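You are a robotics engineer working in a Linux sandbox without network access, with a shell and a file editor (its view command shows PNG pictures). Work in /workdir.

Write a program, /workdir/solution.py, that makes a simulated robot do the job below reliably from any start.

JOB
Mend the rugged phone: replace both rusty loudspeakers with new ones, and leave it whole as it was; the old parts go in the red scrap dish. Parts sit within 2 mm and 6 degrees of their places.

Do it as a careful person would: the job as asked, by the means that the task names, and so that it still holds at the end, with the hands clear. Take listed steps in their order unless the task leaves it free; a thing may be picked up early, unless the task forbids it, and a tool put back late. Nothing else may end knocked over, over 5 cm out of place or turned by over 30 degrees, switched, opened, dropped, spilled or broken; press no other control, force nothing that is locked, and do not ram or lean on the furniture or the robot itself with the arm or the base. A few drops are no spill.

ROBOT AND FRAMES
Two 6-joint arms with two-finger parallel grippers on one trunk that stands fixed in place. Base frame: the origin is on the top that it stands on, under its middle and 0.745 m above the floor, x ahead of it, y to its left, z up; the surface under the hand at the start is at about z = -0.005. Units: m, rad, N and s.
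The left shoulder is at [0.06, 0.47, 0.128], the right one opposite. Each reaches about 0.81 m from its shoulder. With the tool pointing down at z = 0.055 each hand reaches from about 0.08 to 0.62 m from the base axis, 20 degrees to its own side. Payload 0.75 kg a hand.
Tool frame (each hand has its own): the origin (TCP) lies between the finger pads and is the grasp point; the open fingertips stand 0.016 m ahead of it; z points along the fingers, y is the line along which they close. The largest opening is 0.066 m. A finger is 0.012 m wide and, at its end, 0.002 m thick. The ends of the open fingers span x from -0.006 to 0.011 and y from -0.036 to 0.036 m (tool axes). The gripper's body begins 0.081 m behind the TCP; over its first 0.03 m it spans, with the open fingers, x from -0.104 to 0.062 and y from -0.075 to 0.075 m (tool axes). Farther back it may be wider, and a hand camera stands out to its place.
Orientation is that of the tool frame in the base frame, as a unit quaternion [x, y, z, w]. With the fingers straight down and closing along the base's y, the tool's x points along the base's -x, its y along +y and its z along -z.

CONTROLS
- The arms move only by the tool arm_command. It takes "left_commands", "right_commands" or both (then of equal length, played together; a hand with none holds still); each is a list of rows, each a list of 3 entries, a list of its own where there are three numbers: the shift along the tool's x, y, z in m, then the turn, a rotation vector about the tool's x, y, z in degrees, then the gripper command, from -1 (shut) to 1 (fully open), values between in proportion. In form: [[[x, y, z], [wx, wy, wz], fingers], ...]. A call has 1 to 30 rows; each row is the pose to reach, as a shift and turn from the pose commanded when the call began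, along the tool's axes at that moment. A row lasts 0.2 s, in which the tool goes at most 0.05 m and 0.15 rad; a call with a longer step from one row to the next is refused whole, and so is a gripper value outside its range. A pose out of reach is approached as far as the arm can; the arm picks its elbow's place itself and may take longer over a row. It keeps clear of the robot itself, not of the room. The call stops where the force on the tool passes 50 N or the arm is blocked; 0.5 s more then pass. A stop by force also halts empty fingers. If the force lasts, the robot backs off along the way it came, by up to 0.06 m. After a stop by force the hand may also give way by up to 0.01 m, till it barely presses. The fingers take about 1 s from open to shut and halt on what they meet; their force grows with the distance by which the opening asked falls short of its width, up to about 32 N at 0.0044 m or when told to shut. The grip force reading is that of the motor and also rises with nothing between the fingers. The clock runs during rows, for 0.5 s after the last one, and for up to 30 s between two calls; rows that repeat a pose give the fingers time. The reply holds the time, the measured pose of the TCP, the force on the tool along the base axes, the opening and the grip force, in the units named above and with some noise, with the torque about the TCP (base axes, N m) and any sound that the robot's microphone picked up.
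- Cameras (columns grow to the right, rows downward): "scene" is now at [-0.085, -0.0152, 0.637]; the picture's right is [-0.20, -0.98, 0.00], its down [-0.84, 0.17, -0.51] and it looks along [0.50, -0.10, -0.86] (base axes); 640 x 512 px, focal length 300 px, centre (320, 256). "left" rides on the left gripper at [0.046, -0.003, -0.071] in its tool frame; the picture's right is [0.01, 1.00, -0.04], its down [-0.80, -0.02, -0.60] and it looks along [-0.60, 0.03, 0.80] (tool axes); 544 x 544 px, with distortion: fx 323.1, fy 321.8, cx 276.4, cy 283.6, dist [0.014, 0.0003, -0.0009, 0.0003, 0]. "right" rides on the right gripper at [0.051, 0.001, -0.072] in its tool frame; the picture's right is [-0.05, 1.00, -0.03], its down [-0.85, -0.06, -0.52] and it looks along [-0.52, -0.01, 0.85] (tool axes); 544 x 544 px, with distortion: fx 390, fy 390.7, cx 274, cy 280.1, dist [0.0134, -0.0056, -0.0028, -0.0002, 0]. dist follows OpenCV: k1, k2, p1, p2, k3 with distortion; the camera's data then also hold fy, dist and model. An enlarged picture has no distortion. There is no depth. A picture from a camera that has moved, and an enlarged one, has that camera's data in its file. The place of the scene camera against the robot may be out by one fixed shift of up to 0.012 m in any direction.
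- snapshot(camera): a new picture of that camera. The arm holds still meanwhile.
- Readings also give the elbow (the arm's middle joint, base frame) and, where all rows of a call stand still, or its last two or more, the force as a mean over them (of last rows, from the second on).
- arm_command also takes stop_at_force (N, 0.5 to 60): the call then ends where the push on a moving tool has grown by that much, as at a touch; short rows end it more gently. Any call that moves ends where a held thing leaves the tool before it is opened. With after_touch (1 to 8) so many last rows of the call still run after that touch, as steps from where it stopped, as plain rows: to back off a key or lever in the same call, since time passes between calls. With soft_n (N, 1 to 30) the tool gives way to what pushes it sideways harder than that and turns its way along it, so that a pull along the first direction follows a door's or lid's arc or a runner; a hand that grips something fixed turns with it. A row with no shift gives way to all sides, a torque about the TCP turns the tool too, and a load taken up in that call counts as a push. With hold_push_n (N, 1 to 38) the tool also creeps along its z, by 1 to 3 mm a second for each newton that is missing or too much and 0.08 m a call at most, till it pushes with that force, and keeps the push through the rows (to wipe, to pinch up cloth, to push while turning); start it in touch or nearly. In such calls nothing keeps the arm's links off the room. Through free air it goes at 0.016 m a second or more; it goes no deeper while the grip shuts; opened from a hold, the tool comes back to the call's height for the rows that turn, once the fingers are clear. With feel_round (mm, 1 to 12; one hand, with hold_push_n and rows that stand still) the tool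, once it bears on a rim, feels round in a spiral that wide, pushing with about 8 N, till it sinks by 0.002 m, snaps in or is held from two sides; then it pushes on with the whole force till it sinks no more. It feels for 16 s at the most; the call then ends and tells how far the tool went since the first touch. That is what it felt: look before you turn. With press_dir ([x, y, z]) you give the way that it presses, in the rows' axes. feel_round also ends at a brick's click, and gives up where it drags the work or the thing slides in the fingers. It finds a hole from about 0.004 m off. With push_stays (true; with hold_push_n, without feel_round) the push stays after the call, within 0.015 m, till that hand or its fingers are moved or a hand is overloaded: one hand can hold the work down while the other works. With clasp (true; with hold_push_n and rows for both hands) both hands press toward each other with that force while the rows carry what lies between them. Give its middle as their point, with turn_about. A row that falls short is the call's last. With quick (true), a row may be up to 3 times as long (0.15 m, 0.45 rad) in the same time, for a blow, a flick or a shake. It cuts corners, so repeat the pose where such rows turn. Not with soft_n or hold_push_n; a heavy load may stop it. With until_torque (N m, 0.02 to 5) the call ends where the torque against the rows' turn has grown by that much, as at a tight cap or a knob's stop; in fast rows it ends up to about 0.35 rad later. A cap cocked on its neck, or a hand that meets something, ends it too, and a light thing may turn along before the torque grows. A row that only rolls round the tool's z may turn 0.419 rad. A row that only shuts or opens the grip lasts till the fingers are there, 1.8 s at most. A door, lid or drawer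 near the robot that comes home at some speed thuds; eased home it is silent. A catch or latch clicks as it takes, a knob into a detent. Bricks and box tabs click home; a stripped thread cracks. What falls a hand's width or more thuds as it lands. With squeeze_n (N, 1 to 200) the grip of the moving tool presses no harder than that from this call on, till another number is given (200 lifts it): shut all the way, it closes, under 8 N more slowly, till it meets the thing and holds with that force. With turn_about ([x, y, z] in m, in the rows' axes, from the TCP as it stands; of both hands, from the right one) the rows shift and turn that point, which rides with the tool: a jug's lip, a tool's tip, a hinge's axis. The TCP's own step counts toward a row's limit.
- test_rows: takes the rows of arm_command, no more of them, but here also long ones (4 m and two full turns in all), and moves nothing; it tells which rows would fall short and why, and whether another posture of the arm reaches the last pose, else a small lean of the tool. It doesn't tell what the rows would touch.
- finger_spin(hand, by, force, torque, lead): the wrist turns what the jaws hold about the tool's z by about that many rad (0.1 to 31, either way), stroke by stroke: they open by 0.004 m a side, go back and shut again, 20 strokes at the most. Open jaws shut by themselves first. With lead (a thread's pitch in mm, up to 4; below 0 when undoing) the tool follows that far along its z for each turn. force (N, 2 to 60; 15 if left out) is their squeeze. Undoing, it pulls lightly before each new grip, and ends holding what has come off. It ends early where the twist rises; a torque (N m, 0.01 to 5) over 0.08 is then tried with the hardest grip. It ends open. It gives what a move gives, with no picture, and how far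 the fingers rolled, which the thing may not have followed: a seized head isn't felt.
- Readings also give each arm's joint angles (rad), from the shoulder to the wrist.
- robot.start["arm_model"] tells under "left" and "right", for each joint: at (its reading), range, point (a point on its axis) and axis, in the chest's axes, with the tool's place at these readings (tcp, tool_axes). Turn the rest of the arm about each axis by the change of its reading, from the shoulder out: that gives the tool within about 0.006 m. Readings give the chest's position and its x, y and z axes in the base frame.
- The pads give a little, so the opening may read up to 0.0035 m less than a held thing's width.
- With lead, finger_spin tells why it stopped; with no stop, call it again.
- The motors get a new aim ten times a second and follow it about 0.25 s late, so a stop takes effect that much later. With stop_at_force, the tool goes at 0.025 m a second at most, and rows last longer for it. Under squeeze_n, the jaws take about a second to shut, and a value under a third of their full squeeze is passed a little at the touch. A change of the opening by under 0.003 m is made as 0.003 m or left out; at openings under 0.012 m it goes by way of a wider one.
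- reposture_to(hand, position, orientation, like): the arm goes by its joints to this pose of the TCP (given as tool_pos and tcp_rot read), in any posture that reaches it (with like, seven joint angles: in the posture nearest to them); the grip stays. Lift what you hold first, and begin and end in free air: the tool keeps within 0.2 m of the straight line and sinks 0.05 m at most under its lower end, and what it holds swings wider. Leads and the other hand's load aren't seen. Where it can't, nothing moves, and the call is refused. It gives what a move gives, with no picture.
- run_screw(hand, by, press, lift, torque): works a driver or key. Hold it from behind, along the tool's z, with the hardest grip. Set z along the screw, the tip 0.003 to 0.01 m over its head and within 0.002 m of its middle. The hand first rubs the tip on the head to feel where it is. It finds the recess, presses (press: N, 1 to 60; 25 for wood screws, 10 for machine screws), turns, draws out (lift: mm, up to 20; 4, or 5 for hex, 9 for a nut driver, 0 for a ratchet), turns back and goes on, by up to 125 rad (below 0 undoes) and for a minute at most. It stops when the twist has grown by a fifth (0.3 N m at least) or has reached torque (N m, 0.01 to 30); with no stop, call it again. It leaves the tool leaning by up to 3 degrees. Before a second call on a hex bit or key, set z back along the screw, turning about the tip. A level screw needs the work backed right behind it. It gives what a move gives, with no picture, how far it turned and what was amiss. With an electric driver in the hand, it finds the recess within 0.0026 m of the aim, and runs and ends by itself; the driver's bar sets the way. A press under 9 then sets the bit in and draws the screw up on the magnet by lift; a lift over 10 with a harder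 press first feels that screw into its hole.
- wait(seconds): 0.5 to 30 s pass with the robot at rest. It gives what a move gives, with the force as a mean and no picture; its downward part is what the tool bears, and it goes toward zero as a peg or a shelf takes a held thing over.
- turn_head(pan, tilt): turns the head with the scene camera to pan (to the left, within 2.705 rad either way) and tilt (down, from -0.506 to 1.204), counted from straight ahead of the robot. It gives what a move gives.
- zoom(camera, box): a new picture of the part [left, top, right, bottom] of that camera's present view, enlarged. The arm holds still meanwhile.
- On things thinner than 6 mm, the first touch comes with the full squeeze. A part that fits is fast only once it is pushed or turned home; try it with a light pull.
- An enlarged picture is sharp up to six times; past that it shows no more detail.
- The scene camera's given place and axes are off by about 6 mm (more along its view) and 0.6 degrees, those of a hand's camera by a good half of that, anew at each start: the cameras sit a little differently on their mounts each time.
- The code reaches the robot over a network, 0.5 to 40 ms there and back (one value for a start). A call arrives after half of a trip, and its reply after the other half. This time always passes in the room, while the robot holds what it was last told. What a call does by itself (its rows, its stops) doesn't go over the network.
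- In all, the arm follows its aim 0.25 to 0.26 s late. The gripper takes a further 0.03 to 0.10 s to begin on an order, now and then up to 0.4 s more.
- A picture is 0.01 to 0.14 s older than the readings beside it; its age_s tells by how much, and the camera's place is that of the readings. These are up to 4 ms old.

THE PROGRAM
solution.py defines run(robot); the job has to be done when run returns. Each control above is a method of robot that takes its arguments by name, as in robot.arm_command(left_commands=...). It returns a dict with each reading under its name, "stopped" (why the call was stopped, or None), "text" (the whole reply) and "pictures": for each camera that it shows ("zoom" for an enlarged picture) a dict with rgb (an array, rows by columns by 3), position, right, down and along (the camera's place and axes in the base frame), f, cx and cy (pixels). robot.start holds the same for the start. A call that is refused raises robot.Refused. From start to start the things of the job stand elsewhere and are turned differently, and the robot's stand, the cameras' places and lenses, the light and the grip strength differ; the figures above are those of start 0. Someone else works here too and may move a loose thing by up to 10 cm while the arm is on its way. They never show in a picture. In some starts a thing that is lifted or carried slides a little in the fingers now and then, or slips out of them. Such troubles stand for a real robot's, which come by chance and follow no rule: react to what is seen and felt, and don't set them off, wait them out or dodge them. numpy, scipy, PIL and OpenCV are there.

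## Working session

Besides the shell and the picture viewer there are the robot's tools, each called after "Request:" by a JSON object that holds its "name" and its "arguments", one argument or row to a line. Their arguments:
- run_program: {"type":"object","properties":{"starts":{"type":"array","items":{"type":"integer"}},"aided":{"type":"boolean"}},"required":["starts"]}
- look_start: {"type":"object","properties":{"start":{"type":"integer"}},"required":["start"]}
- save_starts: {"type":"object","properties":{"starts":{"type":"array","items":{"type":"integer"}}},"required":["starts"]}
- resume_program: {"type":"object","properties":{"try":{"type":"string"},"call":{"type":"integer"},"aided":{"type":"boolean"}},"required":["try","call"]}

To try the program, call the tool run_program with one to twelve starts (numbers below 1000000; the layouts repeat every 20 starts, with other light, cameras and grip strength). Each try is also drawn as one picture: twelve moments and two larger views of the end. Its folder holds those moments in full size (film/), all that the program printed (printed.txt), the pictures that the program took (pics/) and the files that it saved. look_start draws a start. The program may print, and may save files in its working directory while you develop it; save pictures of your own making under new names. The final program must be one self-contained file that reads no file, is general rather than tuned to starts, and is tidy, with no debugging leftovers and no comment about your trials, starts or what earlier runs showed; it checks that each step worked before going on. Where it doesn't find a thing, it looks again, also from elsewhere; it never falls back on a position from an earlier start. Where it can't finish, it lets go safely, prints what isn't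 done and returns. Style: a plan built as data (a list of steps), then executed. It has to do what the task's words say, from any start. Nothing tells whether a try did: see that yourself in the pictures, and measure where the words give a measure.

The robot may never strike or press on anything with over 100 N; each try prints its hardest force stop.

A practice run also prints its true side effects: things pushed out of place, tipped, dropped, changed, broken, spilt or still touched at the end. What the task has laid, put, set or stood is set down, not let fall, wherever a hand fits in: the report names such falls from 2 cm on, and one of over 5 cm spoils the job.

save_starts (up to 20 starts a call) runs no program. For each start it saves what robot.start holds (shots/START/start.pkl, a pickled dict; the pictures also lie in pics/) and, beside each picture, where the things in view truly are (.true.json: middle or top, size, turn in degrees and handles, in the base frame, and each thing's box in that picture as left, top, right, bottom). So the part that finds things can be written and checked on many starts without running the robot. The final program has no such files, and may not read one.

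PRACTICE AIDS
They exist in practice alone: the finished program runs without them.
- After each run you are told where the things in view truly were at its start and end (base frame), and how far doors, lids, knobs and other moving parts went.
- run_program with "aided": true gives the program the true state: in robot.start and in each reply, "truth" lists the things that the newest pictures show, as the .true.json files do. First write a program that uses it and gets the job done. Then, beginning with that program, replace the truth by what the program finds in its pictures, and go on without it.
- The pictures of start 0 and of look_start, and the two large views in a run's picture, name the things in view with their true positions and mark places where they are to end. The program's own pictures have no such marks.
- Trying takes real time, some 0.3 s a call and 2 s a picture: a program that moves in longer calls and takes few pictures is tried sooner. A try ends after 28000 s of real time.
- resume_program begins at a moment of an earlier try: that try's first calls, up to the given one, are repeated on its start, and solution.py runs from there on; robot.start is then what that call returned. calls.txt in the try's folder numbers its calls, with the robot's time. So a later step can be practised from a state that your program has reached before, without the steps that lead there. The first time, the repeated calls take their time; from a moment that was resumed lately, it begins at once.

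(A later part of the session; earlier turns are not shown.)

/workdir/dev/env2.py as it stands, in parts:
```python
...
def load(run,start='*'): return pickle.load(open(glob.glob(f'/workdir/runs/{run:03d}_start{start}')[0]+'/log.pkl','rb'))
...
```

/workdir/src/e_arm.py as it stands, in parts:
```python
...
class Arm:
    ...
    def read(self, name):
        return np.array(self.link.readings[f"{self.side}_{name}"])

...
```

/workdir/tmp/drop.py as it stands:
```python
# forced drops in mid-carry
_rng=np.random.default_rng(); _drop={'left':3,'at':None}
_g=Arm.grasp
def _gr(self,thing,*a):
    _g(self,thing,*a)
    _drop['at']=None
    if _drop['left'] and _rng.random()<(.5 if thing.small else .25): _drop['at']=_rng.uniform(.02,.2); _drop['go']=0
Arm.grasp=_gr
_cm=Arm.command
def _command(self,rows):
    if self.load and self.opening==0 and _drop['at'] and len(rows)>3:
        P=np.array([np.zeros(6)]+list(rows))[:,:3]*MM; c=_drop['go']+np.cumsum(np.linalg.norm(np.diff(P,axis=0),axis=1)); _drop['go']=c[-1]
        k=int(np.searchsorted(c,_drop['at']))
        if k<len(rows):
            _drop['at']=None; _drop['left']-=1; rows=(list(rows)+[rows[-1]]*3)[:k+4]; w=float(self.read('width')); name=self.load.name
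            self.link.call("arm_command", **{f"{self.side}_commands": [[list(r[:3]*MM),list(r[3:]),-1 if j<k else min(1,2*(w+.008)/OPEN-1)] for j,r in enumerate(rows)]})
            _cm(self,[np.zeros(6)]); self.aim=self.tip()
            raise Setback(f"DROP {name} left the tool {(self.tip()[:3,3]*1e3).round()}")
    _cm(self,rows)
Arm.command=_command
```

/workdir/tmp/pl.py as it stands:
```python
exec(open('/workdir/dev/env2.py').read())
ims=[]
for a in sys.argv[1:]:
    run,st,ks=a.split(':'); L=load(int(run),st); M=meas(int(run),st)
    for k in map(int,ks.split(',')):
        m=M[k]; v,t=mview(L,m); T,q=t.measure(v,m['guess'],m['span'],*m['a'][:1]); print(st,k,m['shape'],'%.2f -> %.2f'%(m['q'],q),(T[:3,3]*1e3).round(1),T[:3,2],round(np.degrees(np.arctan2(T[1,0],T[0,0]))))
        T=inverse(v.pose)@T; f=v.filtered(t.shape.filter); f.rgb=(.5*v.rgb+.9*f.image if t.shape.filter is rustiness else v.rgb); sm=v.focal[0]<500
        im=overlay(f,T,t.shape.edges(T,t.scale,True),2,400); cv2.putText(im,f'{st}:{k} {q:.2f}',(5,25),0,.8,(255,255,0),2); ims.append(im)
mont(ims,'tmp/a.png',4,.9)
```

```bash
cd /workdir && cat src/f_scene* && head -270 src/g_job*
```

```text
# -------------------------------------------------------------- scene camera

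class Scene:
    """Finds things and free room on the bench, with the arms out of the way."""

    MIDDLE = nudge(280, 70)

    def __init__(self, link):
        self.link, self.overview = link, None
        link.call("turn_head", pan=0.05, tilt=1.1)

    def refresh(self):
        self.overview = View(self.link.call("snapshot", camera="scene")["pictures"]["scene"])

    def close_up(self, T, radius, others):
        """An enlarged view of so many millimetres round a pose, without some other things."""
        point = apply(inverse(self.overview.pose), T[:3, 3])
        size = np.array(self.overview.clear.shape[::-1])
        half = np.minimum(radius * MM * self.overview.focal[0] / point[2] * size / size[1], size / 2)
        middle = np.clip(self.overview.project(point), half, size - half)
        box = np.r_[middle - half, middle + half].tolist()
        view = View(self.link.call("zoom", camera="scene", box=box)["pictures"]["zoom"])
        for other in others:
            view.hide(other.corners(other.seen))
        return view

    def sightings(self, thing, others):
        """Close-ups with a likely pose of a thing: where it was, ever farther off, and then toppled."""
        near = thing.shape.half[0] * 0.7 + 60
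        areas = [(nudge(x, y), 130) for y, x in product((-110, 110, -330, 330), (170, 390))]
        if thing.pose is not None:
            yield self.close_up(thing.pose, near, others), levelled(thing.pose)
            areas.append((nudge(*thing.pose[:2, 3] / MM), 90))
            areas.sort(key=lambda area: distance(area[0], thing.pose))
        views = {}
        for posture in thing.postures():
            for k, (middle, radius) in enumerate(areas if thing.small else [(self.MIDDLE, 450)]):
                views[k] = views.get(k) or self.close_up(middle, radius, others)
                for guess in thing.candidates(views[k], middle, radius, *posture):
                    yield self.close_up(guess, near, others), guess

    def ground(self, T, level):
        """Slide a pose along the line of sight to a height; also give the ratio of distances."""
        eye = self.overview.pose[:3, 3]
        ratio = (level * MM - eye[2]) / (T[2, 3] - eye[2])
        return levelled(pose(T[:3, :3], eye + ratio * (T[:3, 3] - eye))), ratio

    def room(self, things):
        """A function that tells for points how many millimetres of plain top lie round them."""
        cell, half = 2.5, np.array([110, 240])
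        plan, shown = self.overview.plan(inverse(self.overview.pose) @ self.MIDDLE, half, cell * MM)
        shade = np.log(cv2.GaussianBlur(plan, (0, 0), 1) + 20)
        steps = np.linalg.norm(np.gradient(shade, axis=(0, 1)), axis=(0, 3))
        plain = (shown & (steps < 0.05) & (plan.max(2) > 0.5 * np.median(plan))).astype(np.uint8)
        cells = lambda points: np.round(apply(inverse(self.MIDDLE), points)[..., :2] / MM / cell
                                        + half).astype(np.int32)
        for thing in things:
            cv2.fillConvexPoly(plain, cv2.convexHull(cells(thing.corners(thing.seen))), 0)
        plain[[0, -1]] = plain[:, [0, -1]] = 0
        clearance = cv2.distanceTransform(plain, cv2.DIST_L2, 5).T * cell
        return lambda points: clearance[tuple(np.clip(cells(points), 0, 2 * half).T)]


# ------------------------------------------------------------------- the job

SEATS = ((-47, 0, SEAT_Z, 0), (21, 0, SEAT_Z, 180))  # the contacts face the battery between them
PAD_GIVE = 0.001
LEANS = (0, 8, 16, 24, 32)
PULLING = ((30, 15), (24, 5), (16, -10))  # leans and places on the cover that leave the other hand room
TIPPING = (-35, 47)  # the hand's lean before and after it tips a loudspeaker over
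TRIES = 14

Way = namedtuple("Way", "strain arm grip goal")  # grip: heading and lean; goal: an index


class Job:
    """The steps of the repair.  Each looks first, and returns True once its aim is met."""

    def __init__(self, robot):
        self.link = Link(robot)
        self.arms = [Arm(self.link, side) for side in ("left", "right")]
        self.scene = None
        self.phone, self.cover = Thing("phone", PHONE), Thing("cover", COVER)
        self.dish = Thing("scrap dish", DISH)
        self.rusty = [Thing("rusty loudspeaker", RUSTY, *toppled(STEEL, LIGHT, filter=rustiness)) for _ in range(2)]
        self.new = [Thing("new loudspeaker", NEW, *toppled(BLACK, NOT_BLUE)) for _ in range(2)]
        self.parts = [self.phone, self.cover, *self.rusty, *self.new]
        self.sized = False  # the parts' size has been felt
        self.pressed = set()

    def latched(self):
        """Whether the cover is fast: it pops as it comes off, and snaps as it goes home."""
        return self.link.heard.rfind("snap") >= self.link.heard.rfind("pop")

    def holder_of(self, thing):
        return next((arm for arm in self.arms if arm.load is thing), None)

    # Finding things

    def resize(self, scale):
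        for part in self.parts:
            part.scale = scale

    def survey(self, *things):
        """Clear the view, and find things that are needed."""
        for arm in self.arms:
            arm.park()
        self.scene.refresh()
        for thing in things:
            if not self.find(thing):
                raise Setback(f"the {thing.name} is nowhere to be seen")

    def find(self, thing):
        """Look for a thing unless it is in a hand; tell whether its place is known."""
        if self.holder_of(thing):
            return True
        best, found, shape = SURE, None, thing.shapes[0]
        for view, guess in self.sightings(thing):
            T, agreement = thing.recognise(view, guess, 35, range(-30, 31, 6), thing.shape.plain)
            if agreement > best and abs(T[2, 3]) < 0.12:
                best, found, shape = agreement, T, thing.shape
                if best > 0.85 or not shape.plain:
                    break
        thing.seen, thing.shape = None, shape
        if found is not None:
            self.note(thing, found)
        return found is not None

    def sightings(self, thing):
        """Views with a likely pose of a thing: from the scene camera, then from the hands."""
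        name = "cover" if thing is self.phone else thing.name
        others = [other for other in self.others(thing) if other.name == name]
        yield from self.scene.sightings(thing, others)
        middle = Scene.MIDDLE if thing.pose is None else nudge(*thing.pose[:2, 3] / MM)
        for arm in self.arms:
            view = arm.peer(middle)
            for other in others:
                view.hide(other.corners(other.seen, 2.2 if other.small else 1))
            for posture in thing.postures():
                for guess in thing.candidates(view, middle, 120, *posture):
                    yield view, guess

    def note(self, thing, T):
        """Keep a pose that was found, at the height of what the thing lies on."""
        phone = self.phone
        if thing is self.dish:
            thing.seen, ratio = self.scene.ground(T, 0)
            thing.scale *= ratio
        elif thing is phone:
            thing.seen = self.scene.ground(T, 0)[0]
        elif thing is self.cover and self.latched():
            thing.level = SEAT_Z * thing.scale
            thing.seen, ratio = self.scene.ground(T, thing.level)
            phone.pose = phone.seen = raised(thing.seen, -thing.level)
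            if not self.sized:
                self.resize(thing.scale * ratio)
        else:
            for half, level in ((COVER.half, SEAT_Z), (PHONE.half, 12), (np.inf, 2)):
                thing.level = level * thing.scale
                thing.seen = self.scene.ground(T, thing.level)[0]
                if (np.abs(difference(phone.seen, thing.seen)[:2]) < half * thing.scale).all():
                    break
        thing.pose, thing.slopes = thing.seen, np.abs(T[2, :2])

    def others(self, thing):
        return [other for other in self.parts + [self.dish] if other.seen is not None and other is not thing]

    def relay_places(self, thing):
        """Free poses, at one spot that both arms reach."""
        room, needed = self.scene.room(self.others(thing)), 38 + thing.shapes[0].half[0]

        def cost(T):
            reach = max(np.linalg.norm((T[:3, 3] - arm.chain.shoulder)[:2]) for arm in self.arms)
            return (max(0, needed - room(T[:3, 3])) + max(0, reach - 0.53) * 400
                    + max(0, 0.19 - np.hypot(*T[:2, 3])) * 400 + distance(T, self.phone.seen) * 30)

        spot = min((nudge(x, y) for x, y in product(range(150, 360, 5), range(-90, 91, 5))), key=cost)
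        return [spot @ nudge(about_z=heading) for heading in range(0, 360, 20)]

    def side_place(self, arm, extent=(-40, 40), leans=()):
        """A pose for the load on the arm's own side, with room so far along it and for these leans."""
        room, side = self.scene.room(self.others(arm.load)), np.sign(arm.chain.shoulder[1])
        spine = np.outer(np.linspace(*extent, 9), (MM, 0, 0))
        grips = [arm.grip] + [stance(0, lean) for lean in leans]

        def cost(T):
            needed = 62 + max(0, T[0, 3] / MM - 330)  # the leaflet stands at the back
            return (max(0, needed - room(apply(T, spine)).min()) + distance(T, self.phone.seen) * 30
                    + 3 * max(arm.chain.strain(T @ grip) for grip in grips))

        foot = nudge(*arm.chain.shoulder[:2] / MM)
        return min((foot @ nudge(about_z=-side * bearing) @ nudge(reach, about_z=heading)
                    for bearing, reach, heading
                    in product(range(0, 70, 3), range(200, 380, 15), range(0, 360, 20))), key=cost)

    # Carrying

    def crowding(self, thing, start, heading):
        """By how many millimetres other things are in the way of the fingers."""
        half = thing.width(heading) / 2 + 0.008
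        fingers = apply(start @ nudge(about_z=heading), list(product((-0.005, 0.005), (-half, half), [0])))
        return sum(np.clip(7 - other.gap(fingers).min(), 0, 14) for other in self.others(thing)
                   if other.gap(start[:3, 3]) > 0)

    def easiest(self, thing, start, goals):
        """The Way to take a thing from a pose, or else from the hand it is in, to one of some goals."""
        carrier, ways = self.holder_of(thing), []
        if start is None:
            ways = [Way(carrier.chain.strain(goal @ carrier.grip), carrier, None, k)
                    for k, goal in enumerate(goals)]
        else:
            for heading, lean in product((0, 180, 90, 270) if thing.small else (0, 180), LEANS):
                grip, crosswise = thing.grip(heading, lean), heading % 180 // 90
                bother = (self.crowding(thing, start, heading) + (5 + thing.level / 5) * crosswise
                          + 20 * max(0, thing.slopes[1 - crosswise] - 0.25) * (start is thing.seen))
                for arm in self.arms:
                    strain = arm.chain.strain(start @ grip) + bother + 3 * thing.misses.count((arm, heading))
                    ways += [Way(strain + arm.chain.strain(goal @ grip), arm, (heading, lean), k)
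                             for k, goal in enumerate(goals)]
        return min(ways, key=lambda way: way.strain)

    def fetch(self, thing, target, places):
        """Get a thing into a hand that can take it to one of these places on the target.

        Gives that place; or None, if the thing was only laid down on the way.
        """
        goals, carrier = [target.seen @ place for place in places], self.holder_of(thing)
        if carrier and target is self.phone and thing.shape.plain:
            return self.turn_face_up(carrier)
        start = None if carrier else thing.seen
        way, stop = self.easiest(thing, start, goals), None
        if carrier and target is self.phone and not carrier.holds_true():
            way = way._replace(strain=np.inf)
        for relay in self.relay_places(thing) if thing.small or not carrier else [self.side_place(carrier)]:
            first = self.easiest(thing, start, [relay])
            strain = (20 if carrier else 2.5) + first.strain + self.easiest(thing, relay, goals).strain
            if strain < way.strain:
                way, stop = first._replace(strain=strain), relay
        if way.strain == np.inf:
            raise Setback(f"the {thing.name} or its place is out of reach")
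        if not carrier:
            self.pick_up(way.arm, thing, *way.grip)
        if stop is not None:
            return self.lay_down(way.arm, stop)
        return places[way.goal] if carrier else self.fetch(thing, target, places)

    def pick_up(self, arm, thing, heading, lean):
        arm.grasp(thing, heading, lean)
        self.pressed.discard(thing)
        thing.seen = None
        arm.rise(12, 3)
        if not arm.holds():
            raise Setback(f"the {thing.name} slipped out of the fingers")
        arm.look()

    def crossing(self, arm, goal):
        """How high the fingertips must be to carry their load to a pose."""
        way = np.linspace(arm.tip()[:3, 3], goal[:3, 3], 30)
        over_phone = self.phone.gap(way).min() < 30 + 2 * arm.load.shapes[0].half[0]
        return (48 if over_phone else 30) + (0 if arm.load.small else 12) + arm.grip[2, 3] / MM

    def set_out(self, arm, goal):
        """Start toward a pose, keeping a small load off other things; give the height for the rest."""
        room, ends = self.scene.room(self.others(arm.load)), np.array([arm.tip(), goal])

        def cost(spot):
            ways = np.linspace(spot, ends[:, :3, 3], 25)
            clutter = np.clip(1 - room(ways.reshape(-1, 3)) / 25, 0, 1).reshape(-1, 2)
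            return (np.linalg.norm(ways[-1] - spot, axis=1) @ (1 + 6 * clutter.mean(0)) + 0.2 * clutter[0, 0]
                    + sum(arm.chain.strain(pose(end[:3, :3], spot)) for end in ends) / 100)

        if arm.load.small and distance(*ends) > 0.04:
            x, y, z = ends[:, :3, 3].T
            spots = product(np.linspace(0.15, x.max(), 15), np.linspace(*y, 15), [z.min()])
            spot = min(map(np.array, spots), key=cost)
            height = self.crossing(arm, pose(position=spot))
            for end in ends if cost(spot) < np.inf else []:
                arm.travel(pose(end[:3, :3], (*spot[:2], arm.mat + height * MM)), height)
        return self.crossing(arm, goal)

    def lay_down(self, arm, place):
        """Carry the load to a free place on the bench and set it down."""
        place = arm.upright(place)
        place[2, 3] = arm.mat
        goal = raised(place @ arm.grip, 14)
        arm.travel(goal, self.set_out(arm, goal))
        self.set_down(arm)

    def set_down(self, arm):
        thing = arm.load
        arm.lower(60)
        thing.pose = arm.tip() @ inverse(arm.hold)
        arm.release(min(OPEN, arm.read("width") + 0.012))
        arm.rise(20)

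    def turn_face_up(self, arm):
        """Take a toppled loudspeaker to a free place, and tip it over until its grille is on top."""
        speaker, place = arm.load, self.side_place(arm, (-80, 110), TIPPING)
        self.lay_down(arm, place)
        for _ in range(3):
            self.survey(speaker)
            heading = 180 if abs(difference(place, speaker.seen)[5]) > 90 else 0
            arm.fingers(OPEN)
            arm.hover(speaker, speaker.grip(heading, 0))
            if not speaker.shape.plain:
                break
            lean = TIPPING[0] if speaker.shape.height < 10 else -8  # from its side it falls over sooner
            self.pick_up(arm, speaker, heading, lean)
            arm.move(raised(arm.tip(), 8) @ nudge(about_y=lean - TIPPING[1]))
            self.set_down(arm)
            speaker.pose = place

    # Steps

    def get_ready(self):
        """Look at the bench, and find each hand's fingertips in its camera."""
        self.scene = Scene(self.link)
        for arm in self.arms:
            arm.fingers(OPEN)
            for heading in (0, -30, 30):
                arm.travel(arm.home @ nudge(20, -70 * np.sign(arm.home[1, 3]), about_z=heading))
                if arm.calibrate():
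                    break
            else:
                raise Setback(f"the {arm.side} fingers are not clear in their camera")
        self.survey(self.cover, self.dish, *self.new)
        return True

    def open_phone(self):
        """Pull the cover off and lay it aside."""
        phone, cover = self.phone, self.cover
        self.survey(cover)
        arm = self.holder_of(cover)
```

```bash
cd /workdir && tail -n +271 src/g_job*; cat dev/tail.py
```

```text
        if not arm and not self.latched() and distance(cover.seen, phone.seen) > 0.11:
            self.survey(phone)
            for speaker, seat in zip(self.rusty, SEATS):
                speaker.pose = speaker.seen = phone.seen @ phone.place(*seat)
            return True
        arm = arm or self.pull_off_cover()
        self.lay_down(arm, self.side_place(arm))
        return False

    def pull_off_cover(self):
        """Lift the cover, with the other hand holding the phone down if need be; give the arm."""
        cover = self.cover

        def cost(way):
            arm, heading, (lean, along) = way
            return (arm.chain.strain(cover.seen @ cover.grip(heading, lean, along)) - along / 20
                    + distance(arm.home, cover.seen @ cover.place(heading=heading) @ cover.place(-JAW_X)) * 20)

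        arm, heading, grip = min(product(self.arms, (0, 180), PULLING), key=cost)
        arm.grasp(cover, heading, *grip)
        if not self.pull(arm, 5):
            helper = self.arms[arm is self.arms[0]]
            self.pin(helper, heading + 180)
            if not self.pull(arm, 44):
                raise Setback("the cover does not come off")
            self.unpin(helper)
        cover.seen = None
        arm.rise(20, 4)
        if arm.holds():
            self.resize((arm.read("width") + PAD_GIVE) / (2 * COVER.half[1] * MM))
            self.sized = True
        arm.look()
        return arm

    def pull(self, arm, newtons):
        """Pull upward ever harder until the cover is heard to come free."""
        joints, height = arm.joints(), arm.tip()[2, 3]
        for force in np.arange(1, newtons + 1, 2):
            if not self.latched() or arm.tip()[2, 3] > height + 0.006:
                break
            arm.send([arm.strained(joints, force * UP)] * 2)
        if self.latched():
            arm.send([arm.chain.order(joints)] * 2)
        return not self.latched()

    def pin(self, arm, heading):
        """Hold the phone down by a jaw of its holder, leaning away from the other hand."""
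        cover = self.cover
        top = cover.place(heading=heading) @ cover.place(-JAW_X - 1.2, 0, JAW_Z - SEAT_Z)
        jaw = min((top @ stance(swing, 30, swing + roll) for swing, roll in product((0, -25, 25), (-45, 45))),
                  key=lambda place: arm.chain.strain(cover.seen @ place) + 2 * abs(place[1, 2]))
        arm.fingers(OPEN)
        arm.hover(cover, jaw, 50)
        arm.align(cover, jaw, 1.5, above=18)  # the fingers shut clear of the cover
        arm.fingers(0)
        arm.lower(30)
        arm.press(20)

    def unpin(self, arm):
        arm.relax()
        arm.rise(6)
        arm.move(arm.tip() @ nudge(20, 0, -70))
        arm.park()

    def next_of(self, speakers, done, goal):
        """The loudspeaker to deal with next: one that is in a hand, or the nearest to a goal."""
        loose = [speaker for speaker in speakers if speaker not in done]
        if not loose:
            raise Setback("a loudspeaker is nowhere to be seen")
        return min(loose, key=lambda speaker: 0 if self.holder_of(speaker) else distance(speaker.seen, goal))

    def scrap(self, count):
        """Take a rusty loudspeaker to the dish, until so many lie in it."""
        dish = self.dish
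        self.survey(self.phone, dish)
        speakers = list(filter(self.find, self.rusty))
        scrapped = [speaker for speaker in speakers
                    if speaker.seen is not None and dish.gap(speaker.seen[:3, 3]) < -10]
        if len(scrapped) >= count:
            return True
        speaker = self.next_of(speakers, scrapped, dish.seen)
        places = [dish.place(heading=heading) @ dish.place(x, 0, 3)
                  for heading, x in product(range(0, 360, 90), (-17, 17))]
        for other in scrapped:
            gaps = [distance(dish.seen @ place, other.seen) for place in places]
            places = [place for place, gap in zip(places, gaps) if gap > max(gaps) - MM]
        place = self.fetch(speaker, dish, places)
        if place is not None:
            arm = self.holder_of(speaker)
            mat = arm.mat
            arm.hover(dish, place @ arm.grip, 32, self.set_out(arm, dish.seen @ place @ arm.grip))
            goal = dish.pose @ place
            goal[2, 3] = mat + 0.016
            arm.move(goal @ arm.grip, 8)
            self.set_down(arm)
        return False

    def fit_speaker(self, count):
        """Put a new loudspeaker in a free seat and press it home, until so many are fitted."""
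        phone = self.phone
        self.survey(phone)
        speakers = list(filter(self.find, self.new))
        fitted = {seat: speaker for seat, speaker in product(SEATS, self.pressed.intersection(speakers))
                  if (self.seat_error(speaker, phone.place(*seat))[[0, 1, 5]] < (3.5, 3.5, 6)).all()}
        if len(fitted) >= count:
            return True
        seat = phone.place(*next(seat for seat in SEATS if seat not in fitted))
        self.mount(self.next_of(speakers, fitted.values(), phone.seen @ seat), seat, 14)
        return False

    def close_phone(self):
        """Put the cover back and press it until it snaps home."""
        self.survey(self.cover)
        if self.latched():
            return True
        self.survey(self.phone)
        self.mount(self.cover, self.phone.place(z=SEAT_Z), 40)
        return False

    def seat_error(self, thing, seat):
        return np.abs(difference(self.phone.pose @ seat, thing.pose))

    def mount(self, thing, seat, newtons):
        """Bring a thing one stage nearer to being fast in its seat."""
        if self.fetch(thing, self.phone, [seat]) is not None:
            arm = self.holder_of(thing)
            aside = 0 if thing.small else -55 * np.sign(self.phone.seen[0, 1])  # the cover hides the phone
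            place = seat @ nudge(y=aside) @ arm.hold
            arm.hover(self.phone, place, 24, self.set_out(arm, self.phone.seen @ place))
            self.insert(arm, seat)
            self.press_home(arm, thing, seat, newtons)

    def insert(self, arm, seat):
        """Lower the load into its seat from just over it, until it is seen to be down."""
        phone, thing = self.phone, arm.load
        seated = (1.5, 1.5, 1.4, 3, 5, 4) if thing.small else (1.2, 0.9, 2.3, 2, 2, 0.8)

        def over(height):
            return phone.pose @ raised(seat, height) @ arm.hold

        for aside in (0,) if thing.small else (0.3, 0):
            arm.move(pose(position=aside * (arm.tip() - over(12))[:3, 3]) @ over(12), 8)
            arm.locate(phone)
        for _ in range(4):
            arm.move(over(4.5), 3)
            for _ in range(3):
                arm.settle(over(4.5), 0.45, 1.1)
                arm.locate(phone)
                if distance(over(4.5), arm.tip()) < 0.7 * MM:
                    break
            arm.lower(20, 1.5)
            for _ in range(4):
                arm.locate(phone)
                thing.pose, thing.level = arm.tip() @ inverse(arm.hold), seat[2, 3] / MM
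                if (self.seat_error(thing, seat) < seated).all() or self.latched():
                    return arm.release(min(OPEN, arm.read("width") + 0.010))
                arm.slide(over(0))
            arm.relax()
            arm.rise(3)
        raise Setback(f"the {thing.name} does not go into its seat")

    def press_home(self, arm, thing, seat, newtons):
        """Press on a seated thing with the shut fingers, and see that it sits right."""
        heading = 0 if arm.grip[0, 0] < 0 else 180
        tops = [thing.place(z=thing.shape.height) @ stance(heading, lean) for lean in LEANS]
        arm.rise(16)
        arm.fingers(OPEN)
        arm.align(thing, min(tops, key=lambda top: arm.chain.strain(thing.pose @ top)), 2.5, above=6)
        arm.fingers(0)
        arm.lower(18)
        arm.press(newtons, until=self.latched)
        if thing is self.cover:
            arm.rock(32, until=self.latched)
        arm.relax()
        arm.rise(12)
        arm.fingers(OPEN)
        if not (self.sits_right(arm, thing, seat) if thing.small else self.latched()):
            raise Setback(f"the {thing.name} does not sit right")
        self.pressed.add(thing)

    def sits_right(self, arm, speaker, seat):
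        view = arm.look()
        arm.locate(speaker, view)
        view.hide(speaker.corners(speaker.pose))
        arm.locate(self.phone, view)
        return (self.seat_error(speaker, seat) < (1.5, 1.5, 1, 3.5, 6, 4)).all()

    # Setbacks

    def recover(self):
        """Take the strain off the arms and lift the hands clear."""
        for arm in self.arms:
            if arm.load and not arm.holds():
                arm.load.pose, arm.load = arm.tip() @ inverse(arm.hold), None
            elif arm.load is self.cover and self.latched():
                arm.release()
        for arm in self.arms:
            if not arm.parked():
                arm.relax()
                arm.rise(10)

    def stand_down(self, arm):
        """Set down what a hand still holds, and take the hand away."""
        if arm.load:
            self.lay_down(arm, self.side_place(arm))
        arm.park()


def attempt(action, *arguments):
    """Give what an action gives, or tell of its setback and give None."""
    try:
        return action(*arguments)
    except Setback as setback:
        print(f"Setback: {setback}.")
        return None


def run(robot):
    job = Job(robot)
    plan = [
        ("find the phone, the dish and the new loudspeakers", job.get_ready),
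        ("take the cover off", job.open_phone),
        ("put the first rusty loudspeaker in the dish", job.scrap, 1),
        ("put the second rusty loudspeaker in the dish", job.scrap, 2),
        ("fit the first new loudspeaker", job.fit_speaker, 1),
        ("fit the second new loudspeaker", job.fit_speaker, 2),
        ("put the cover back", job.close_phone),
    ]
    for number, (_, step, *arguments) in enumerate(plan):
        for _ in range(TRIES):
            done = attempt(step, *arguments)
            if done:
                break
            if done is None:
                attempt(job.recover)
        else:
            for arm in job.arms:
                attempt(job.stand_down, arm)
            print("Not done: " + "; ".join(entry[0] for entry in plan[number:]) + ".")
            return
    print("The phone is mended.")


# ---- dev logging
import pickle, traceback, time as _time
np.set_printoptions(precision=1,suppress=True,linewidth=250)
_LOG=[]; _TR=[]; _state={'setbacks':0}
def _tr(*a): _TR.append(f'{len(_LOG)-1} '+' '.join(str(x) for x in a))
def _slim(r):
    d={k:v for k,v in r.items() if k!='pictures'}
    d['pictures']={c:{**{k:v for k,v in p.items() if k!='rgb'},'jpg':cv2.imencode('.jpg',np.ascontiguousarray(p['rgb'][...,::-1]),[1,96,cv2.IMWRITE_JPEG_SAMPLING_FACTOR,0x111111])[1]} for c,p in r['pictures'].items()}
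    return d
_call=Link.call
def _c(self,control,**kw):
    r=_call(self,control,**kw); _LOG.append((control,kw,_slim(r)))
    ex=[l for l in r['text'].split('\n') if l.startswith('heard') or 'short' in l]
    if ex or r['stopped']: _tr('!!',ex,r['stopped'] or '')
    return r
Link.call=_c
_vi=View.__init__
def _v(self,p): _vi(self,p); self.idx=len(_LOG)-1
View.__init__=_v
_MEAS=[]; _m=Thing.measure
def _mm(self,view,guess,span,*a,**kw):
    T,q=_m(self,view,guess,span,*a,**kw); sh=[k for k,v in globals().items() if v is self.shapes[0]][0]+str(self.shapes.index(self.shape) or '')
    _MEAS.append(dict(idx=view.idx,shape=sh,scale=self.scale,cam=view.pose.copy(),guess=guess.copy(),T=T.copy(),q=q,span=span,a=a,kw=kw,clear=np.packbits(view.clear)))
    _tr('    '+'mc'['effort' in kw]+'%d'%(len(_MEAS)-1),_LOG[view.idx][1].get('camera'),sh,round(q,2),difference(guess,T)); return T,q
Thing.measure=_mm
def _wrap(cls,name,post=None,pre=False):
    f=getattr(cls,name)
    def g(self,*a,**kw):
        n=len(_LOG)
        if pre: _tr('==' if pre==2 else '-',name,*[getattr(x,'side',None) or getattr(x,'name',None) or (x if np.isscalar(x) else '') for x in a])
        r=f(self,*a,**kw)
        if post: _tr('  ',name,post(self,n,r,*a))
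        return r
    setattr(cls,name,g)
def _zf(s,n,r,*a): return ' '.join(f"{l[2][s.side+'_tool_pos'][2]*1e3:.1f}/{l[2][s.side+'_ft_force'][2]:.0f}" for l in _LOG[n:])
STEPS='get_ready open_phone scrap fit_speaker close_phone'.split()
for n_ in STEPS: _wrap(Job,n_,pre=2)
for n_ in 'pick_up lay_down insert press_home pin turn_face_up'.split(): _wrap(Job,n_,pre=1)
_wrap(Arm,'lower',_zf); _wrap(Arm,'press',_zf); _wrap(Arm,'slide',_zf); _wrap(Arm,'peer',pre=1); _wrap(Job,'pull',lambda s,n,r,a,f:f'{r} '+_zf(a,n,r))
_wrap(Arm,'settle',lambda s,n,r,g,*a:f'{len(_LOG)-n} {(s.tip()-g)[:3,3]*1e3} {difference(g,s.tip())[3:]}')
_wrap(Arm,'grasp',lambda s,n,r,t,h,l,*a:f"w {s.read('width')} of {2*t.shape.half[1]*t.scale:.1f} hold {difference(s.grip,s.hold)} head {h} lean {l} q {s.joints()}")
_wrap(Arm,'calibrate',lambda s,n,r:f'{r} {s.mount[:3,3]*1e3}')
_wrap(Job,'resize',lambda s,n,r,k:round(float(k),4))
_wrap(Job,'seat_error',lambda s,n,r,t,seat:difference(s.phone.pose@seat,t.pose))
class _Abort(BaseException): pass
_si=Setback.__init__
def _s(self,*a):
    _si(self,*a); _tr('SETBACK',*a); _state['setbacks']+=1
    if _state['setbacks']>MAX_SETBACKS: _tr([f.name for f in traceback.extract_stack(limit=9) if f.name!='g']); raise _Abort()
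Setback.__init__=_s
import io
_STATES={}; RESUME=None; experiment=None
class _P(pickle.Pickler):
    def persistent_id(self,o):
        if isinstance(o,Shape) and not o.plain: return [k for k,v in globals().items() if v is o][0]
        if isinstance(o,type) and globals().get(o.__name__) is o: return o.__name__
        if o is _state.get('robot'): return 'robot'
        if isinstance(o,View): return 'none'
class _U(pickle.Unpickler):
    def persistent_load(self,k): return _state['robot'] if k=='robot' else globals().get(k)
def _keep(name):
    f=getattr(Job,name)
    def g(self,*a):
        if _state.get('skip'):
            if _state['skip'][0]!=(name,a): return True
            old=_U(io.BytesIO(_state.pop('skip')[1])).load()
            for o,n in [(old,self)]+list(zip(old.arms,self.arms))+list(zip(old.parts+[old.dish],self.parts+[self.dish])):
                for k,v in n.__dict__.items(): o.__dict__.setdefault(k,v)
            self.__dict__=old.__dict__
            if experiment: experiment(self); raise _Done()
        self.link.readings={k:v for k,v in self.link.readings.items() if k!='pictures'}
        b=io.BytesIO(); _P(b).dump(self); _STATES[len(_LOG)-1]=((name,a),b.getvalue())
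        return f(self,*a)
    setattr(Job,name,g)
for n_ in STEPS: _keep(n_)
class _Done(BaseException): pass
_run=run
def run(robot):
    _state['robot']=robot
    if RESUME:
        S=pickle.load(open(f'/workdir/runs/{RESUME[0]}/states.pkl','rb')); _state['skip']=S[RESUME[1]]
        robot.start.update({**S['start'],**robot.start}); _LOG.extend([('old',{},{'pictures':{}})]*RESUME[1])
    _STATES['start']={k:v for k,v in robot.start.items() if k!='pictures'}
    _LOG.append(('start',{},_slim(robot.start)))
    try: _run(robot)
    except _Abort: print('aborted')
    except _Done: pass
    finally:
        for n,o in (('log',_LOG),('meas',_MEAS),('states',_STATES)): pickle.dump(o,open(n+'.pkl','wb'))
        open('trace.txt','w').write('\n'.join(_TR)+'\n')
```

Request:
{"name": "run_program", "arguments": {
  "starts": [115,109,117,100,101,106,112,118],
  "aided": true
}}

```text
start 115: the program crashed; ended at 0 s after 0 calls; force stops 0; side effects: none; picture: runs/046_start115/film.png
truly, at the start (base frame, m): clamped rugged phone middle [0.238, 0.164, 0.014], turned -106.0 degrees; new loudspeaker middle [0.28, -0.091, 0.01], turned 91.0 degrees; new loudspeaker middle [0.205, -0.099, 0.01], turned 100.0 degrees; phone back cover middle [0.238, 0.164, 0.029], turned -106.0 degrees; red scrap dish top [0.2, -0.204, 0.003], turned 47.0 degrees; phone job board middle [0.234, 0.045, 0.0], turned -84.0 degrees; rugged phone leaflet middle [0.483, 0.113, 0.116], turned -84.0 degrees; red scrap dish middle [0.2, -0.204, 0.007], turned 47.0 degrees
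truly, at the end (base frame, m): clamped rugged phone middle [0.238, 0.164, 0.014], turned -106.0 degrees; new loudspeaker middle [0.28, -0.091, 0.01], turned 91.0 degrees; new loudspeaker middle [0.205, -0.099, 0.01], turned 100.0 degrees; phone back cover middle [0.238, 0.164, 0.029], turned -106.0 degrees; red scrap dish top [0.2, -0.204, 0.003], turned 47.0 degrees; phone job board middle [0.234, 0.045, 0.0], turned -84.0 degrees; rugged phone leaflet middle [0.483, 0.113, 0.116], turned -84.0 degrees; red scrap dish middle [0.2, -0.204, 0.007], turned 47.0 degrees
Traceback (most recent call last):
  File "solution.py", line 1553, in run
    try: _run(robot)
         ~~~~^^^^^^^
  File "solution.py", line 1456, in run
    done = attempt(step, *arguments)
  File "solution.py", line 1437, in attempt
    return action(*arguments)
  File "solution.py", line 1540, in g
    b=io.BytesIO(); _P(b).dump(self); _STATES[len(_LOG)-1]=((name,a),b.getvalue())
                    ~~~~~~~~~~^^^^^^
_pickle.PicklingError: Can't pickle <function rustiness at 0x7f71efd754e0>: import of module '<run_path>' failed

start 109: the program crashed; ended at 0 s after 0 calls; force stops 0; side effects: none; picture: runs/046_start109/film.png
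truly, at the start (base frame, m): clamped rugged phone middle [0.257, 0.134, 0.014], turned -89.0 degrees; new loudspeaker middle [0.271, -0.061, 0.009], turned -87.0 degrees; new loudspeaker middle [0.205, -0.071, 0.009], turned -78.0 degrees; phone back cover middle [0.257, 0.134, 0.03], turned -89.0 degrees; red scrap dish top [0.31, -0.14, 0.002], turned -70.0 degrees; red scrap dish middle [0.31, -0.14, 0.006], turned -70.0 degrees; rugged phone leaflet middle [0.496, 0.068, 0.124], turned -89.0 degrees; phone job board middle [0.225, 0.06, -0.001], turned -82.0 degrees
truly, at the end (base frame, m): clamped rugged phone middle [0.257, 0.134, 0.014], turned -89.0 degrees; new loudspeaker middle [0.271, -0.061, 0.009], turned -87.0 degrees; new loudspeaker middle [0.205, -0.071, 0.009], turned -78.0 degrees; phone back cover middle [0.257, 0.134, 0.03], turned -89.0 degrees; red scrap dish top [0.31, -0.14, 0.002], turned -70.0 degrees; red scrap dish middle [0.31, -0.14, 0.006], turned -70.0 degrees; rugged phone leaflet middle [0.496, 0.068, 0.124], turned -89.0 degrees; phone job board middle [0.225, 0.06, -0.001], turned -82.0 degrees
Traceback (most recent call last):
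  File "solution.py", line 1553, in run
    try: _run(robot)
         ~~~~^^^^^^^
  File "solution.py", line 1456, in run
    done = attempt(step, *arguments)
  File "solution.py", line 1437, in attempt
    return action(*arguments)
  File "solution.py", line 1540, in g
    b=io.BytesIO(); _P(b).dump(self); _STATES[len(_LOG)-1]=((name,a),b.getvalue())
                    ~~~~~~~~~~^^^^^^
_pickle.PicklingError: Can't pickle <function rustiness at 0x7f9d103f94e0>: import of module '<run_path>' failed

start 117: the program crashed; ended at 0 s after 0 calls; force stops 0; side effects: none; picture: runs/046_start117/film.png
truly, at the start (base frame, m): clamped rugged phone middle [0.284, 0.069, 0.018], turned -75.0 degrees; new loudspeaker middle [0.273, -0.14, 0.013], turned 83.0 degrees; new loudspeaker middle [0.197, -0.138, 0.013], turned 92.0 degrees; phone back cover middle [0.284, 0.069, 0.032], turned -75.0 degrees; red scrap dish top [0.123, -0.111, 0.006], turned 88.0 degrees; rugged phone leaflet middle [0.497, -0.081, 0.118], turned -94.0 degrees; phone job board middle [0.245, 0.004, 0.003], turned -92.0 degrees; red scrap dish middle [0.123, -0.111, 0.009], turned 88.0 degrees
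truly, at the end (base frame, m): clamped rugged phone middle [0.284, 0.069, 0.018], turned -75.0 degrees; new loudspeaker middle [0.273, -0.14, 0.013], turned 83.0 degrees; new loudspeaker middle [0.197, -0.138, 0.013], turned 92.0 degrees; phone back cover middle [0.284, 0.069, 0.032], turned -75.0 degrees; red scrap dish top [0.123, -0.111, 0.006], turned 88.0 degrees; rugged phone leaflet middle [0.497, -0.081, 0.118], turned -94.0 degrees; phone job board middle [0.245, 0.004, 0.003], turned -92.0 degrees; red scrap dish middle [0.123, -0.111, 0.009], turned 88.0 degrees
Traceback (most recent call last):
  File "solution.py", line 1553, in run
    try: _run(robot)
         ~~~~^^^^^^^
  File "solution.py", line 1456, in run
    done = attempt(step, *arguments)
  File "solution.py", line 1437, in attempt
    return action(*arguments)
  File "solution.py", line 1540, in g
    b=io.BytesIO(); _P(b).dump(self); _STATES[len(_LOG)-1]=((name,a),b.getvalue())
                    ~~~~~~~~~~^^^^^^
_pickle.PicklingError: Can't pickle <function rustiness at 0x7f4dc16454e0>: import of module '<run_path>' failed

start 100: the program crashed; ended at 0 s after 0 calls; force stops 0; side effects: none; picture: runs/046_start100/film.png
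truly, at the start (base frame, m): clamped rugged phone middle [0.229, 0.09, 0.017], turned -114.0 degrees; new loudspeaker middle [0.225, -0.119, 0.011], turned -96.0 degrees; new loudspeaker middle [0.142, -0.109, 0.011], turned -79.0 degrees; phone back cover middle [0.229, 0.09, 0.032], turned -114.0 degrees; red scrap dish top [0.138, -0.189, 0.004], turned -99.0 degrees; rugged phone leaflet middle [0.449, 0.006, 0.125], turned -88.0 degrees; red scrap dish middle [0.138, -0.189, 0.008], turned -99.0 degrees; phone job board middle [0.198, 0.017, 0.001], turned -91.0 degrees
truly, at the end (base frame, m): clamped rugged phone middle [0.229, 0.09, 0.017], turned -114.0 degrees; new loudspeaker middle [0.225, -0.119, 0.011], turned -96.0 degrees; new loudspeaker middle [0.142, -0.109, 0.011], turned -79.0 degrees; phone back cover middle [0.229, 0.09, 0.032], turned -114.0 degrees; red scrap dish top [0.138, -0.189, 0.004], turned -99.0 degrees; rugged phone leaflet middle [0.449, 0.006, 0.125], turned -88.0 degrees; red scrap dish middle [0.138, -0.189, 0.008], turned -99.0 degrees; phone job board middle [0.198, 0.017, 0.001], turned -91.0 degrees
Traceback (most recent call last):
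  File "solution.py", line 1553, in run
    try: _run(robot)
         ~~~~^^^^^^^
  File "solution.py", line 1456, in run
    done = attempt(step, *arguments)
  File "solution.py", line 1437, in attempt
    return action(*arguments)
  File "solution.py", line 1540, in g
    b=io.BytesIO(); _P(b).dump(self); _STATES[len(_LOG)-1]=((name,a),b.getvalue())
                    ~~~~~~~~~~^^^^^^
_pickle.PicklingError: Can't pickle <function rustiness at 0x7f7db2d714e0>: import of module '<run_path>' failed

start 101: the program crashed; ended at 0 s after 0 calls; force stops 0; side effects: none; picture: runs/046_start101/film.png
truly, at the start (base frame, m): clamped rugged phone middle [0.352, 0.023, 0.02], turned -104.0 degrees; new loudspeaker middle [0.355, -0.095, 0.016], turned 86.0 degrees; new loudspeaker middle [0.278, -0.095, 0.016], turned 95.0 degrees; phone back cover middle [0.352, 0.023, 0.035], turned -104.0 degrees; red scrap dish top [0.288, -0.189, 0.008], turned -52.0 degrees; red scrap dish middle [0.288, -0.189, 0.012], turned -52.0 degrees; phone job board middle [0.321, 0.05, 0.005], turned -89.0 degrees; rugged phone leaflet middle [0.579, 0.037, 0.124], turned -87.0 degrees
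truly, at the end (base frame, m): clamped rugged phone middle [0.352, 0.023, 0.02], turned -104.0 degrees; new loudspeaker middle [0.355, -0.095, 0.016], turned 86.0 degrees; new loudspeaker middle [0.278, -0.095, 0.016], turned 95.0 degrees; phone back cover middle [0.352, 0.023, 0.035], turned -104.0 degrees; red scrap dish top [0.288, -0.189, 0.008], turned -52.0 degrees; red scrap dish middle [0.288, -0.189, 0.012], turned -52.0 degrees; phone job board middle [0.321, 0.05, 0.005], turned -89.0 degrees; rugged phone leaflet middle [0.579, 0.037, 0.124], turned -87.0 degrees
Traceback (most recent call last):
  File "solution.py", line 1553, in run
    try: _run(robot)
         ~~~~^^^^^^^
  File "solution.py", line 1456, in run
    done = attempt(step, *arguments)
  File "solution.py", line 1437, in attempt
    return action(*arguments)
  File "solution.py", line 1540, in g
    b=io.BytesIO(); _P(b).dump(self); _STATES[len(_LOG)-1]=((name,a),b.getvalue())
                    ~~~~~~~~~~^^^^^^
_pickle.PicklingError: Can't pickle <function rustiness at 0x7f816da494e0>: import of module '<run_path>' failed

start 106: the program crashed; ended at 0 s after 0 calls; force stops 0; side effects: none; picture: runs/046_start106/film.png
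truly, at the start (base frame, m): clamped rugged phone middle [0.266, 0.159, 0.019], turned -86.0 degrees; new loudspeaker middle [0.291, -0.11, 0.014], turned -86.0 degrees; new loudspeaker middle [0.215, -0.127, 0.014], turned 172.0 degrees; phone back cover middle [0.266, 0.159, 0.034], turned -86.0 degrees; red scrap dish top [0.289, -0.197, 0.007], turned 104.0 degrees; phone job board middle [0.239, 0.019, 0.004], turned -81.0 degrees; red scrap dish middle [0.289, -0.197, 0.011], turned 104.0 degrees; rugged phone leaflet middle [0.514, 0.113, 0.127], turned -82.0 degrees
truly, at the end (base frame, m): clamped rugged phone middle [0.266, 0.159, 0.019], turned -86.0 degrees; new loudspeaker middle [0.291, -0.11, 0.014], turned -86.0 degrees; new loudspeaker middle [0.215, -0.127, 0.014], turned 172.0 degrees; phone back cover middle [0.266, 0.159, 0.034], turned -86.0 degrees; red scrap dish top [0.289, -0.197, 0.007], turned 104.0 degrees; phone job board middle [0.239, 0.019, 0.004], turned -81.0 degrees; red scrap dish middle [0.289, -0.197, 0.011], turned 104.0 degrees; rugged phone leaflet middle [0.514, 0.113, 0.127], turned -82.0 degrees
Traceback (most recent call last):
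  File "solution.py", line 1553, in run
    try: _run(robot)
         ~~~~^^^^^^^
  File "solution.py", line 1456, in run
    done = attempt(step, *arguments)
  File "solution.py", line 1437, in attempt
    return action(*arguments)
  File "solution.py", line 1540, in g
    b=io.BytesIO(); _P(b).dump(self); _STATES[len(_LOG)-1]=((name,a),b.getvalue())
                    ~~~~~~~~~~^^^^^^
_pickle.PicklingError: Can't pickle <function rustiness at 0x7f32cbc454e0>: import of module '<run_path>' failed

start 112: the program crashed; ended at 0 s after 0 calls; force stops 0; side effects: none; picture: runs/046_start112/film.png
truly, at the start (base frame, m): clamped rugged phone middle [0.349, 0.028, 0.014], turned -110.0 degrees; new loudspeaker middle [0.298, -0.109, 0.008], turned 174.0 degrees; new loudspeaker middle [0.242, -0.092, 0.008], turned -82.0 degrees; phone back cover middle [0.349, 0.028, 0.029], turned -110.0 degrees; red scrap dish top [0.275, -0.182, 0.001], turned 86.0 degrees; phone job board middle [0.291, 0.023, -0.003], turned -94.0 degrees; red scrap dish middle [0.275, -0.182, 0.004], turned 86.0 degrees; rugged phone leaflet middle [0.556, 0.03, 0.122], turned -98.0 degrees
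truly, at the end (base frame, m): clamped rugged phone middle [0.349, 0.028, 0.014], turned -110.0 degrees; new loudspeaker middle [0.298, -0.109, 0.008], turned 174.0 degrees; new loudspeaker middle [0.242, -0.092, 0.008], turned -82.0 degrees; phone back cover middle [0.349, 0.028, 0.029], turned -110.0 degrees; red scrap dish top [0.275, -0.182, 0.001], turned 86.0 degrees; phone job board middle [0.291, 0.023, -0.003], turned -94.0 degrees; red scrap dish middle [0.275, -0.182, 0.004], turned 86.0 degrees; rugged phone leaflet middle [0.556, 0.03, 0.122], turned -98.0 degrees
Traceback (most recent call last):
  File "solution.py", line 1553, in run
    try: _run(robot)
         ~~~~^^^^^^^
  File "solution.py", line 1456, in run
    done = attempt(step, *arguments)
  File "solution.py", line 1437, in attempt
    return action(*arguments)
  File "solution.py", line 1540, in g
    b=io.BytesIO(); _P(b).dump(self); _STATES[len(_LOG)-1]=((name,a),b.getvalue())
                    ~~~~~~~~~~^^^^^^
_pickle.PicklingError: Can't pickle <function rustiness at 0x7fd51ff654e0>: import of module '<run_path>' failed

start 118: the program crashed; ended at 0 s after 0 calls; force stops 0; side effects: none; picture: runs/046_start118/film.png
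truly, at the start (base frame, m): clamped rugged phone middle [0.294, 0.124, 0.021], turned -99.0 degrees; new loudspeaker middle [0.295, -0.105, 0.016], turned -99.0 degrees; new loudspeaker middle [0.218, -0.1, 0.016], turned -90.0 degrees; phone back cover middle [0.294, 0.124, 0.037], turned -99.0 degrees; red scrap dish top [0.3, -0.212, 0.009], turned 176.0 degrees; rugged phone leaflet middle [0.544, 0.138, 0.121], turned -99.0 degrees; red scrap dish middle [0.3, -0.212, 0.013], turned 176.0 degrees; phone job board middle [0.273, 0.042, 0.005], turned -94.0 degrees
truly, at the end (base frame, m): clamped rugged phone middle [0.294, 0.124, 0.021], turned -99.0 degrees; new loudspeaker middle [0.295, -0.105, 0.016], turned -99.0 degrees; new loudspeaker middle [0.218, -0.1, 0.016], turned -90.0 degrees; phone back cover middle [0.294, 0.124, 0.037], turned -99.0 degrees; red scrap dish top [0.3, -0.212, 0.009], turned 176.0 degrees; rugged phone leaflet middle [0.544, 0.138, 0.121], turned -99.0 degrees; red scrap dish middle [0.3, -0.212, 0.013], turned 176.0 degrees; phone job board middle [0.273, 0.042, 0.005], turned -94.0 degrees
Traceback (most recent call last):
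  File "solution.py", line 1553, in run
    try: _run(robot)
         ~~~~^^^^^^^
  File "solution.py", line 1456, in run
    done = attempt(step, *arguments)
  File "solution.py", line 1437, in attempt
    return action(*arguments)
  File "solution.py", line 1540, in g
    b=io.BytesIO(); _P(b).dump(self); _STATES[len(_LOG)-1]=((name,a),b.getvalue())
                    ~~~~~~~~~~^^^^^^
_pickle.PicklingError: Can't pickle <function rustiness at 0x7fc5461714e0>: import of module '<run_path>' failed
```

```bash
cd /workdir && cat dev/ed.py && python3 - <<'E'
s=open('dev/tail.py').read()
s=s.replace("if isinstance(o,type) and globals().get(o.__name__) is o","if isinstance(o,(type,type(pose))) and globals().get(o.__name__) is o")
open('dev/tail.py','w').write(s)
E
grep -n "filter" src/* dev/*.py tmp/*.py | head -30
```

```text
def sub(f,a,b):
    import glob
    f=glob.glob('/workdir/src/'+f+'*')[0] if len(f)==1 else f
    s=open(f).read(); assert s.count(a)==1,(f,a,s.count(a)); open(f,'w').write(s.replace(a,b))
def span(f,a,b,new):
    import glob
    f=glob.glob('/workdir/src/'+f+'*')[0] if len(f)==1 else f
    s=open(f).read(); assert s.count(a)==1,(f,a,s.count(a)); i=s.index(a); j=s.index(b,i+1) if b else len(s); open(f,'w').write(s[:i]+new+s[j:])
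src/b_vision.py:41:    def filtered(self, change):
src/b_vision.py:204:                 filter=np.asarray):
src/b_vision.py:209:        self.filter = filter  # makes it stand out in a picture
src/d_things.py:59:        view, guess = view.filtered(self.shape.filter), inverse(view.pose) @ guess
src/d_things.py:103:        for T in view.filtered(shape.filter).spot(inverse(view.pose) @ middle, shape, self.scale, radius * MM,
src/g_job.py:22:        self.rusty = [Thing("rusty loudspeaker", RUSTY, *toppled(STEEL, LIGHT, filter=rustiness)) for _ in range(2)]
src/g_job.py:346:        speakers = list(filter(self.find, self.rusty))
src/g_job.py:372:        speakers = list(filter(self.find, self.new))
dev/env2.py:30:    t=Thing('x',globals()[n],*{'NEW':toppled(BLACK,NOT_BLUE),'RUSTY':toppled(STEEL, LIGHT, filter=rustiness)}.get(n,[])); t.shape=t.shapes[k]; return t
tmp/pl.py:7:        T=inverse(v.pose)@T; f=v.filtered(t.shape.filter); f.rgb=(.5*v.rgb+.9*f.image if t.shape.filter is rustiness else v.rgb); sm=v.focal[0]<500
```

```bash
cd /workdir && sed -i 's/filter=np.asarray/enhance=np.asarray/; s/self.filter = filter  #/self.enhance = enhance  #/' src/b_vision.py && sed -i 's/shape\.filter)/shape.enhance)/' src/d_things.py && sed -i 's/filter=rustiness/enhance=rustiness/' src/g_job.py dev/env2.py && sed -i 's/shape\.filter/shape.enhance/g' tmp/pl.py && ./build.sh dev 12 - 0 tmp/drop.py && cat > tmp/smoke.py <<'E'
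import runpy,pickle
g=runpy.run_path('/workdir/solution.py')
class R:
    class Refused(Exception): pass
    start=pickle.load(open('/workdir/shots/0/start.pkl','rb'))
    def turn_head(self,**k): raise SystemExit('reached first call')
g['run'](R())
E
mkdir -p /tmp/sm && cd /tmp/sm && python3 /workdir/tmp/smoke.py
```

```text
reached first call
```

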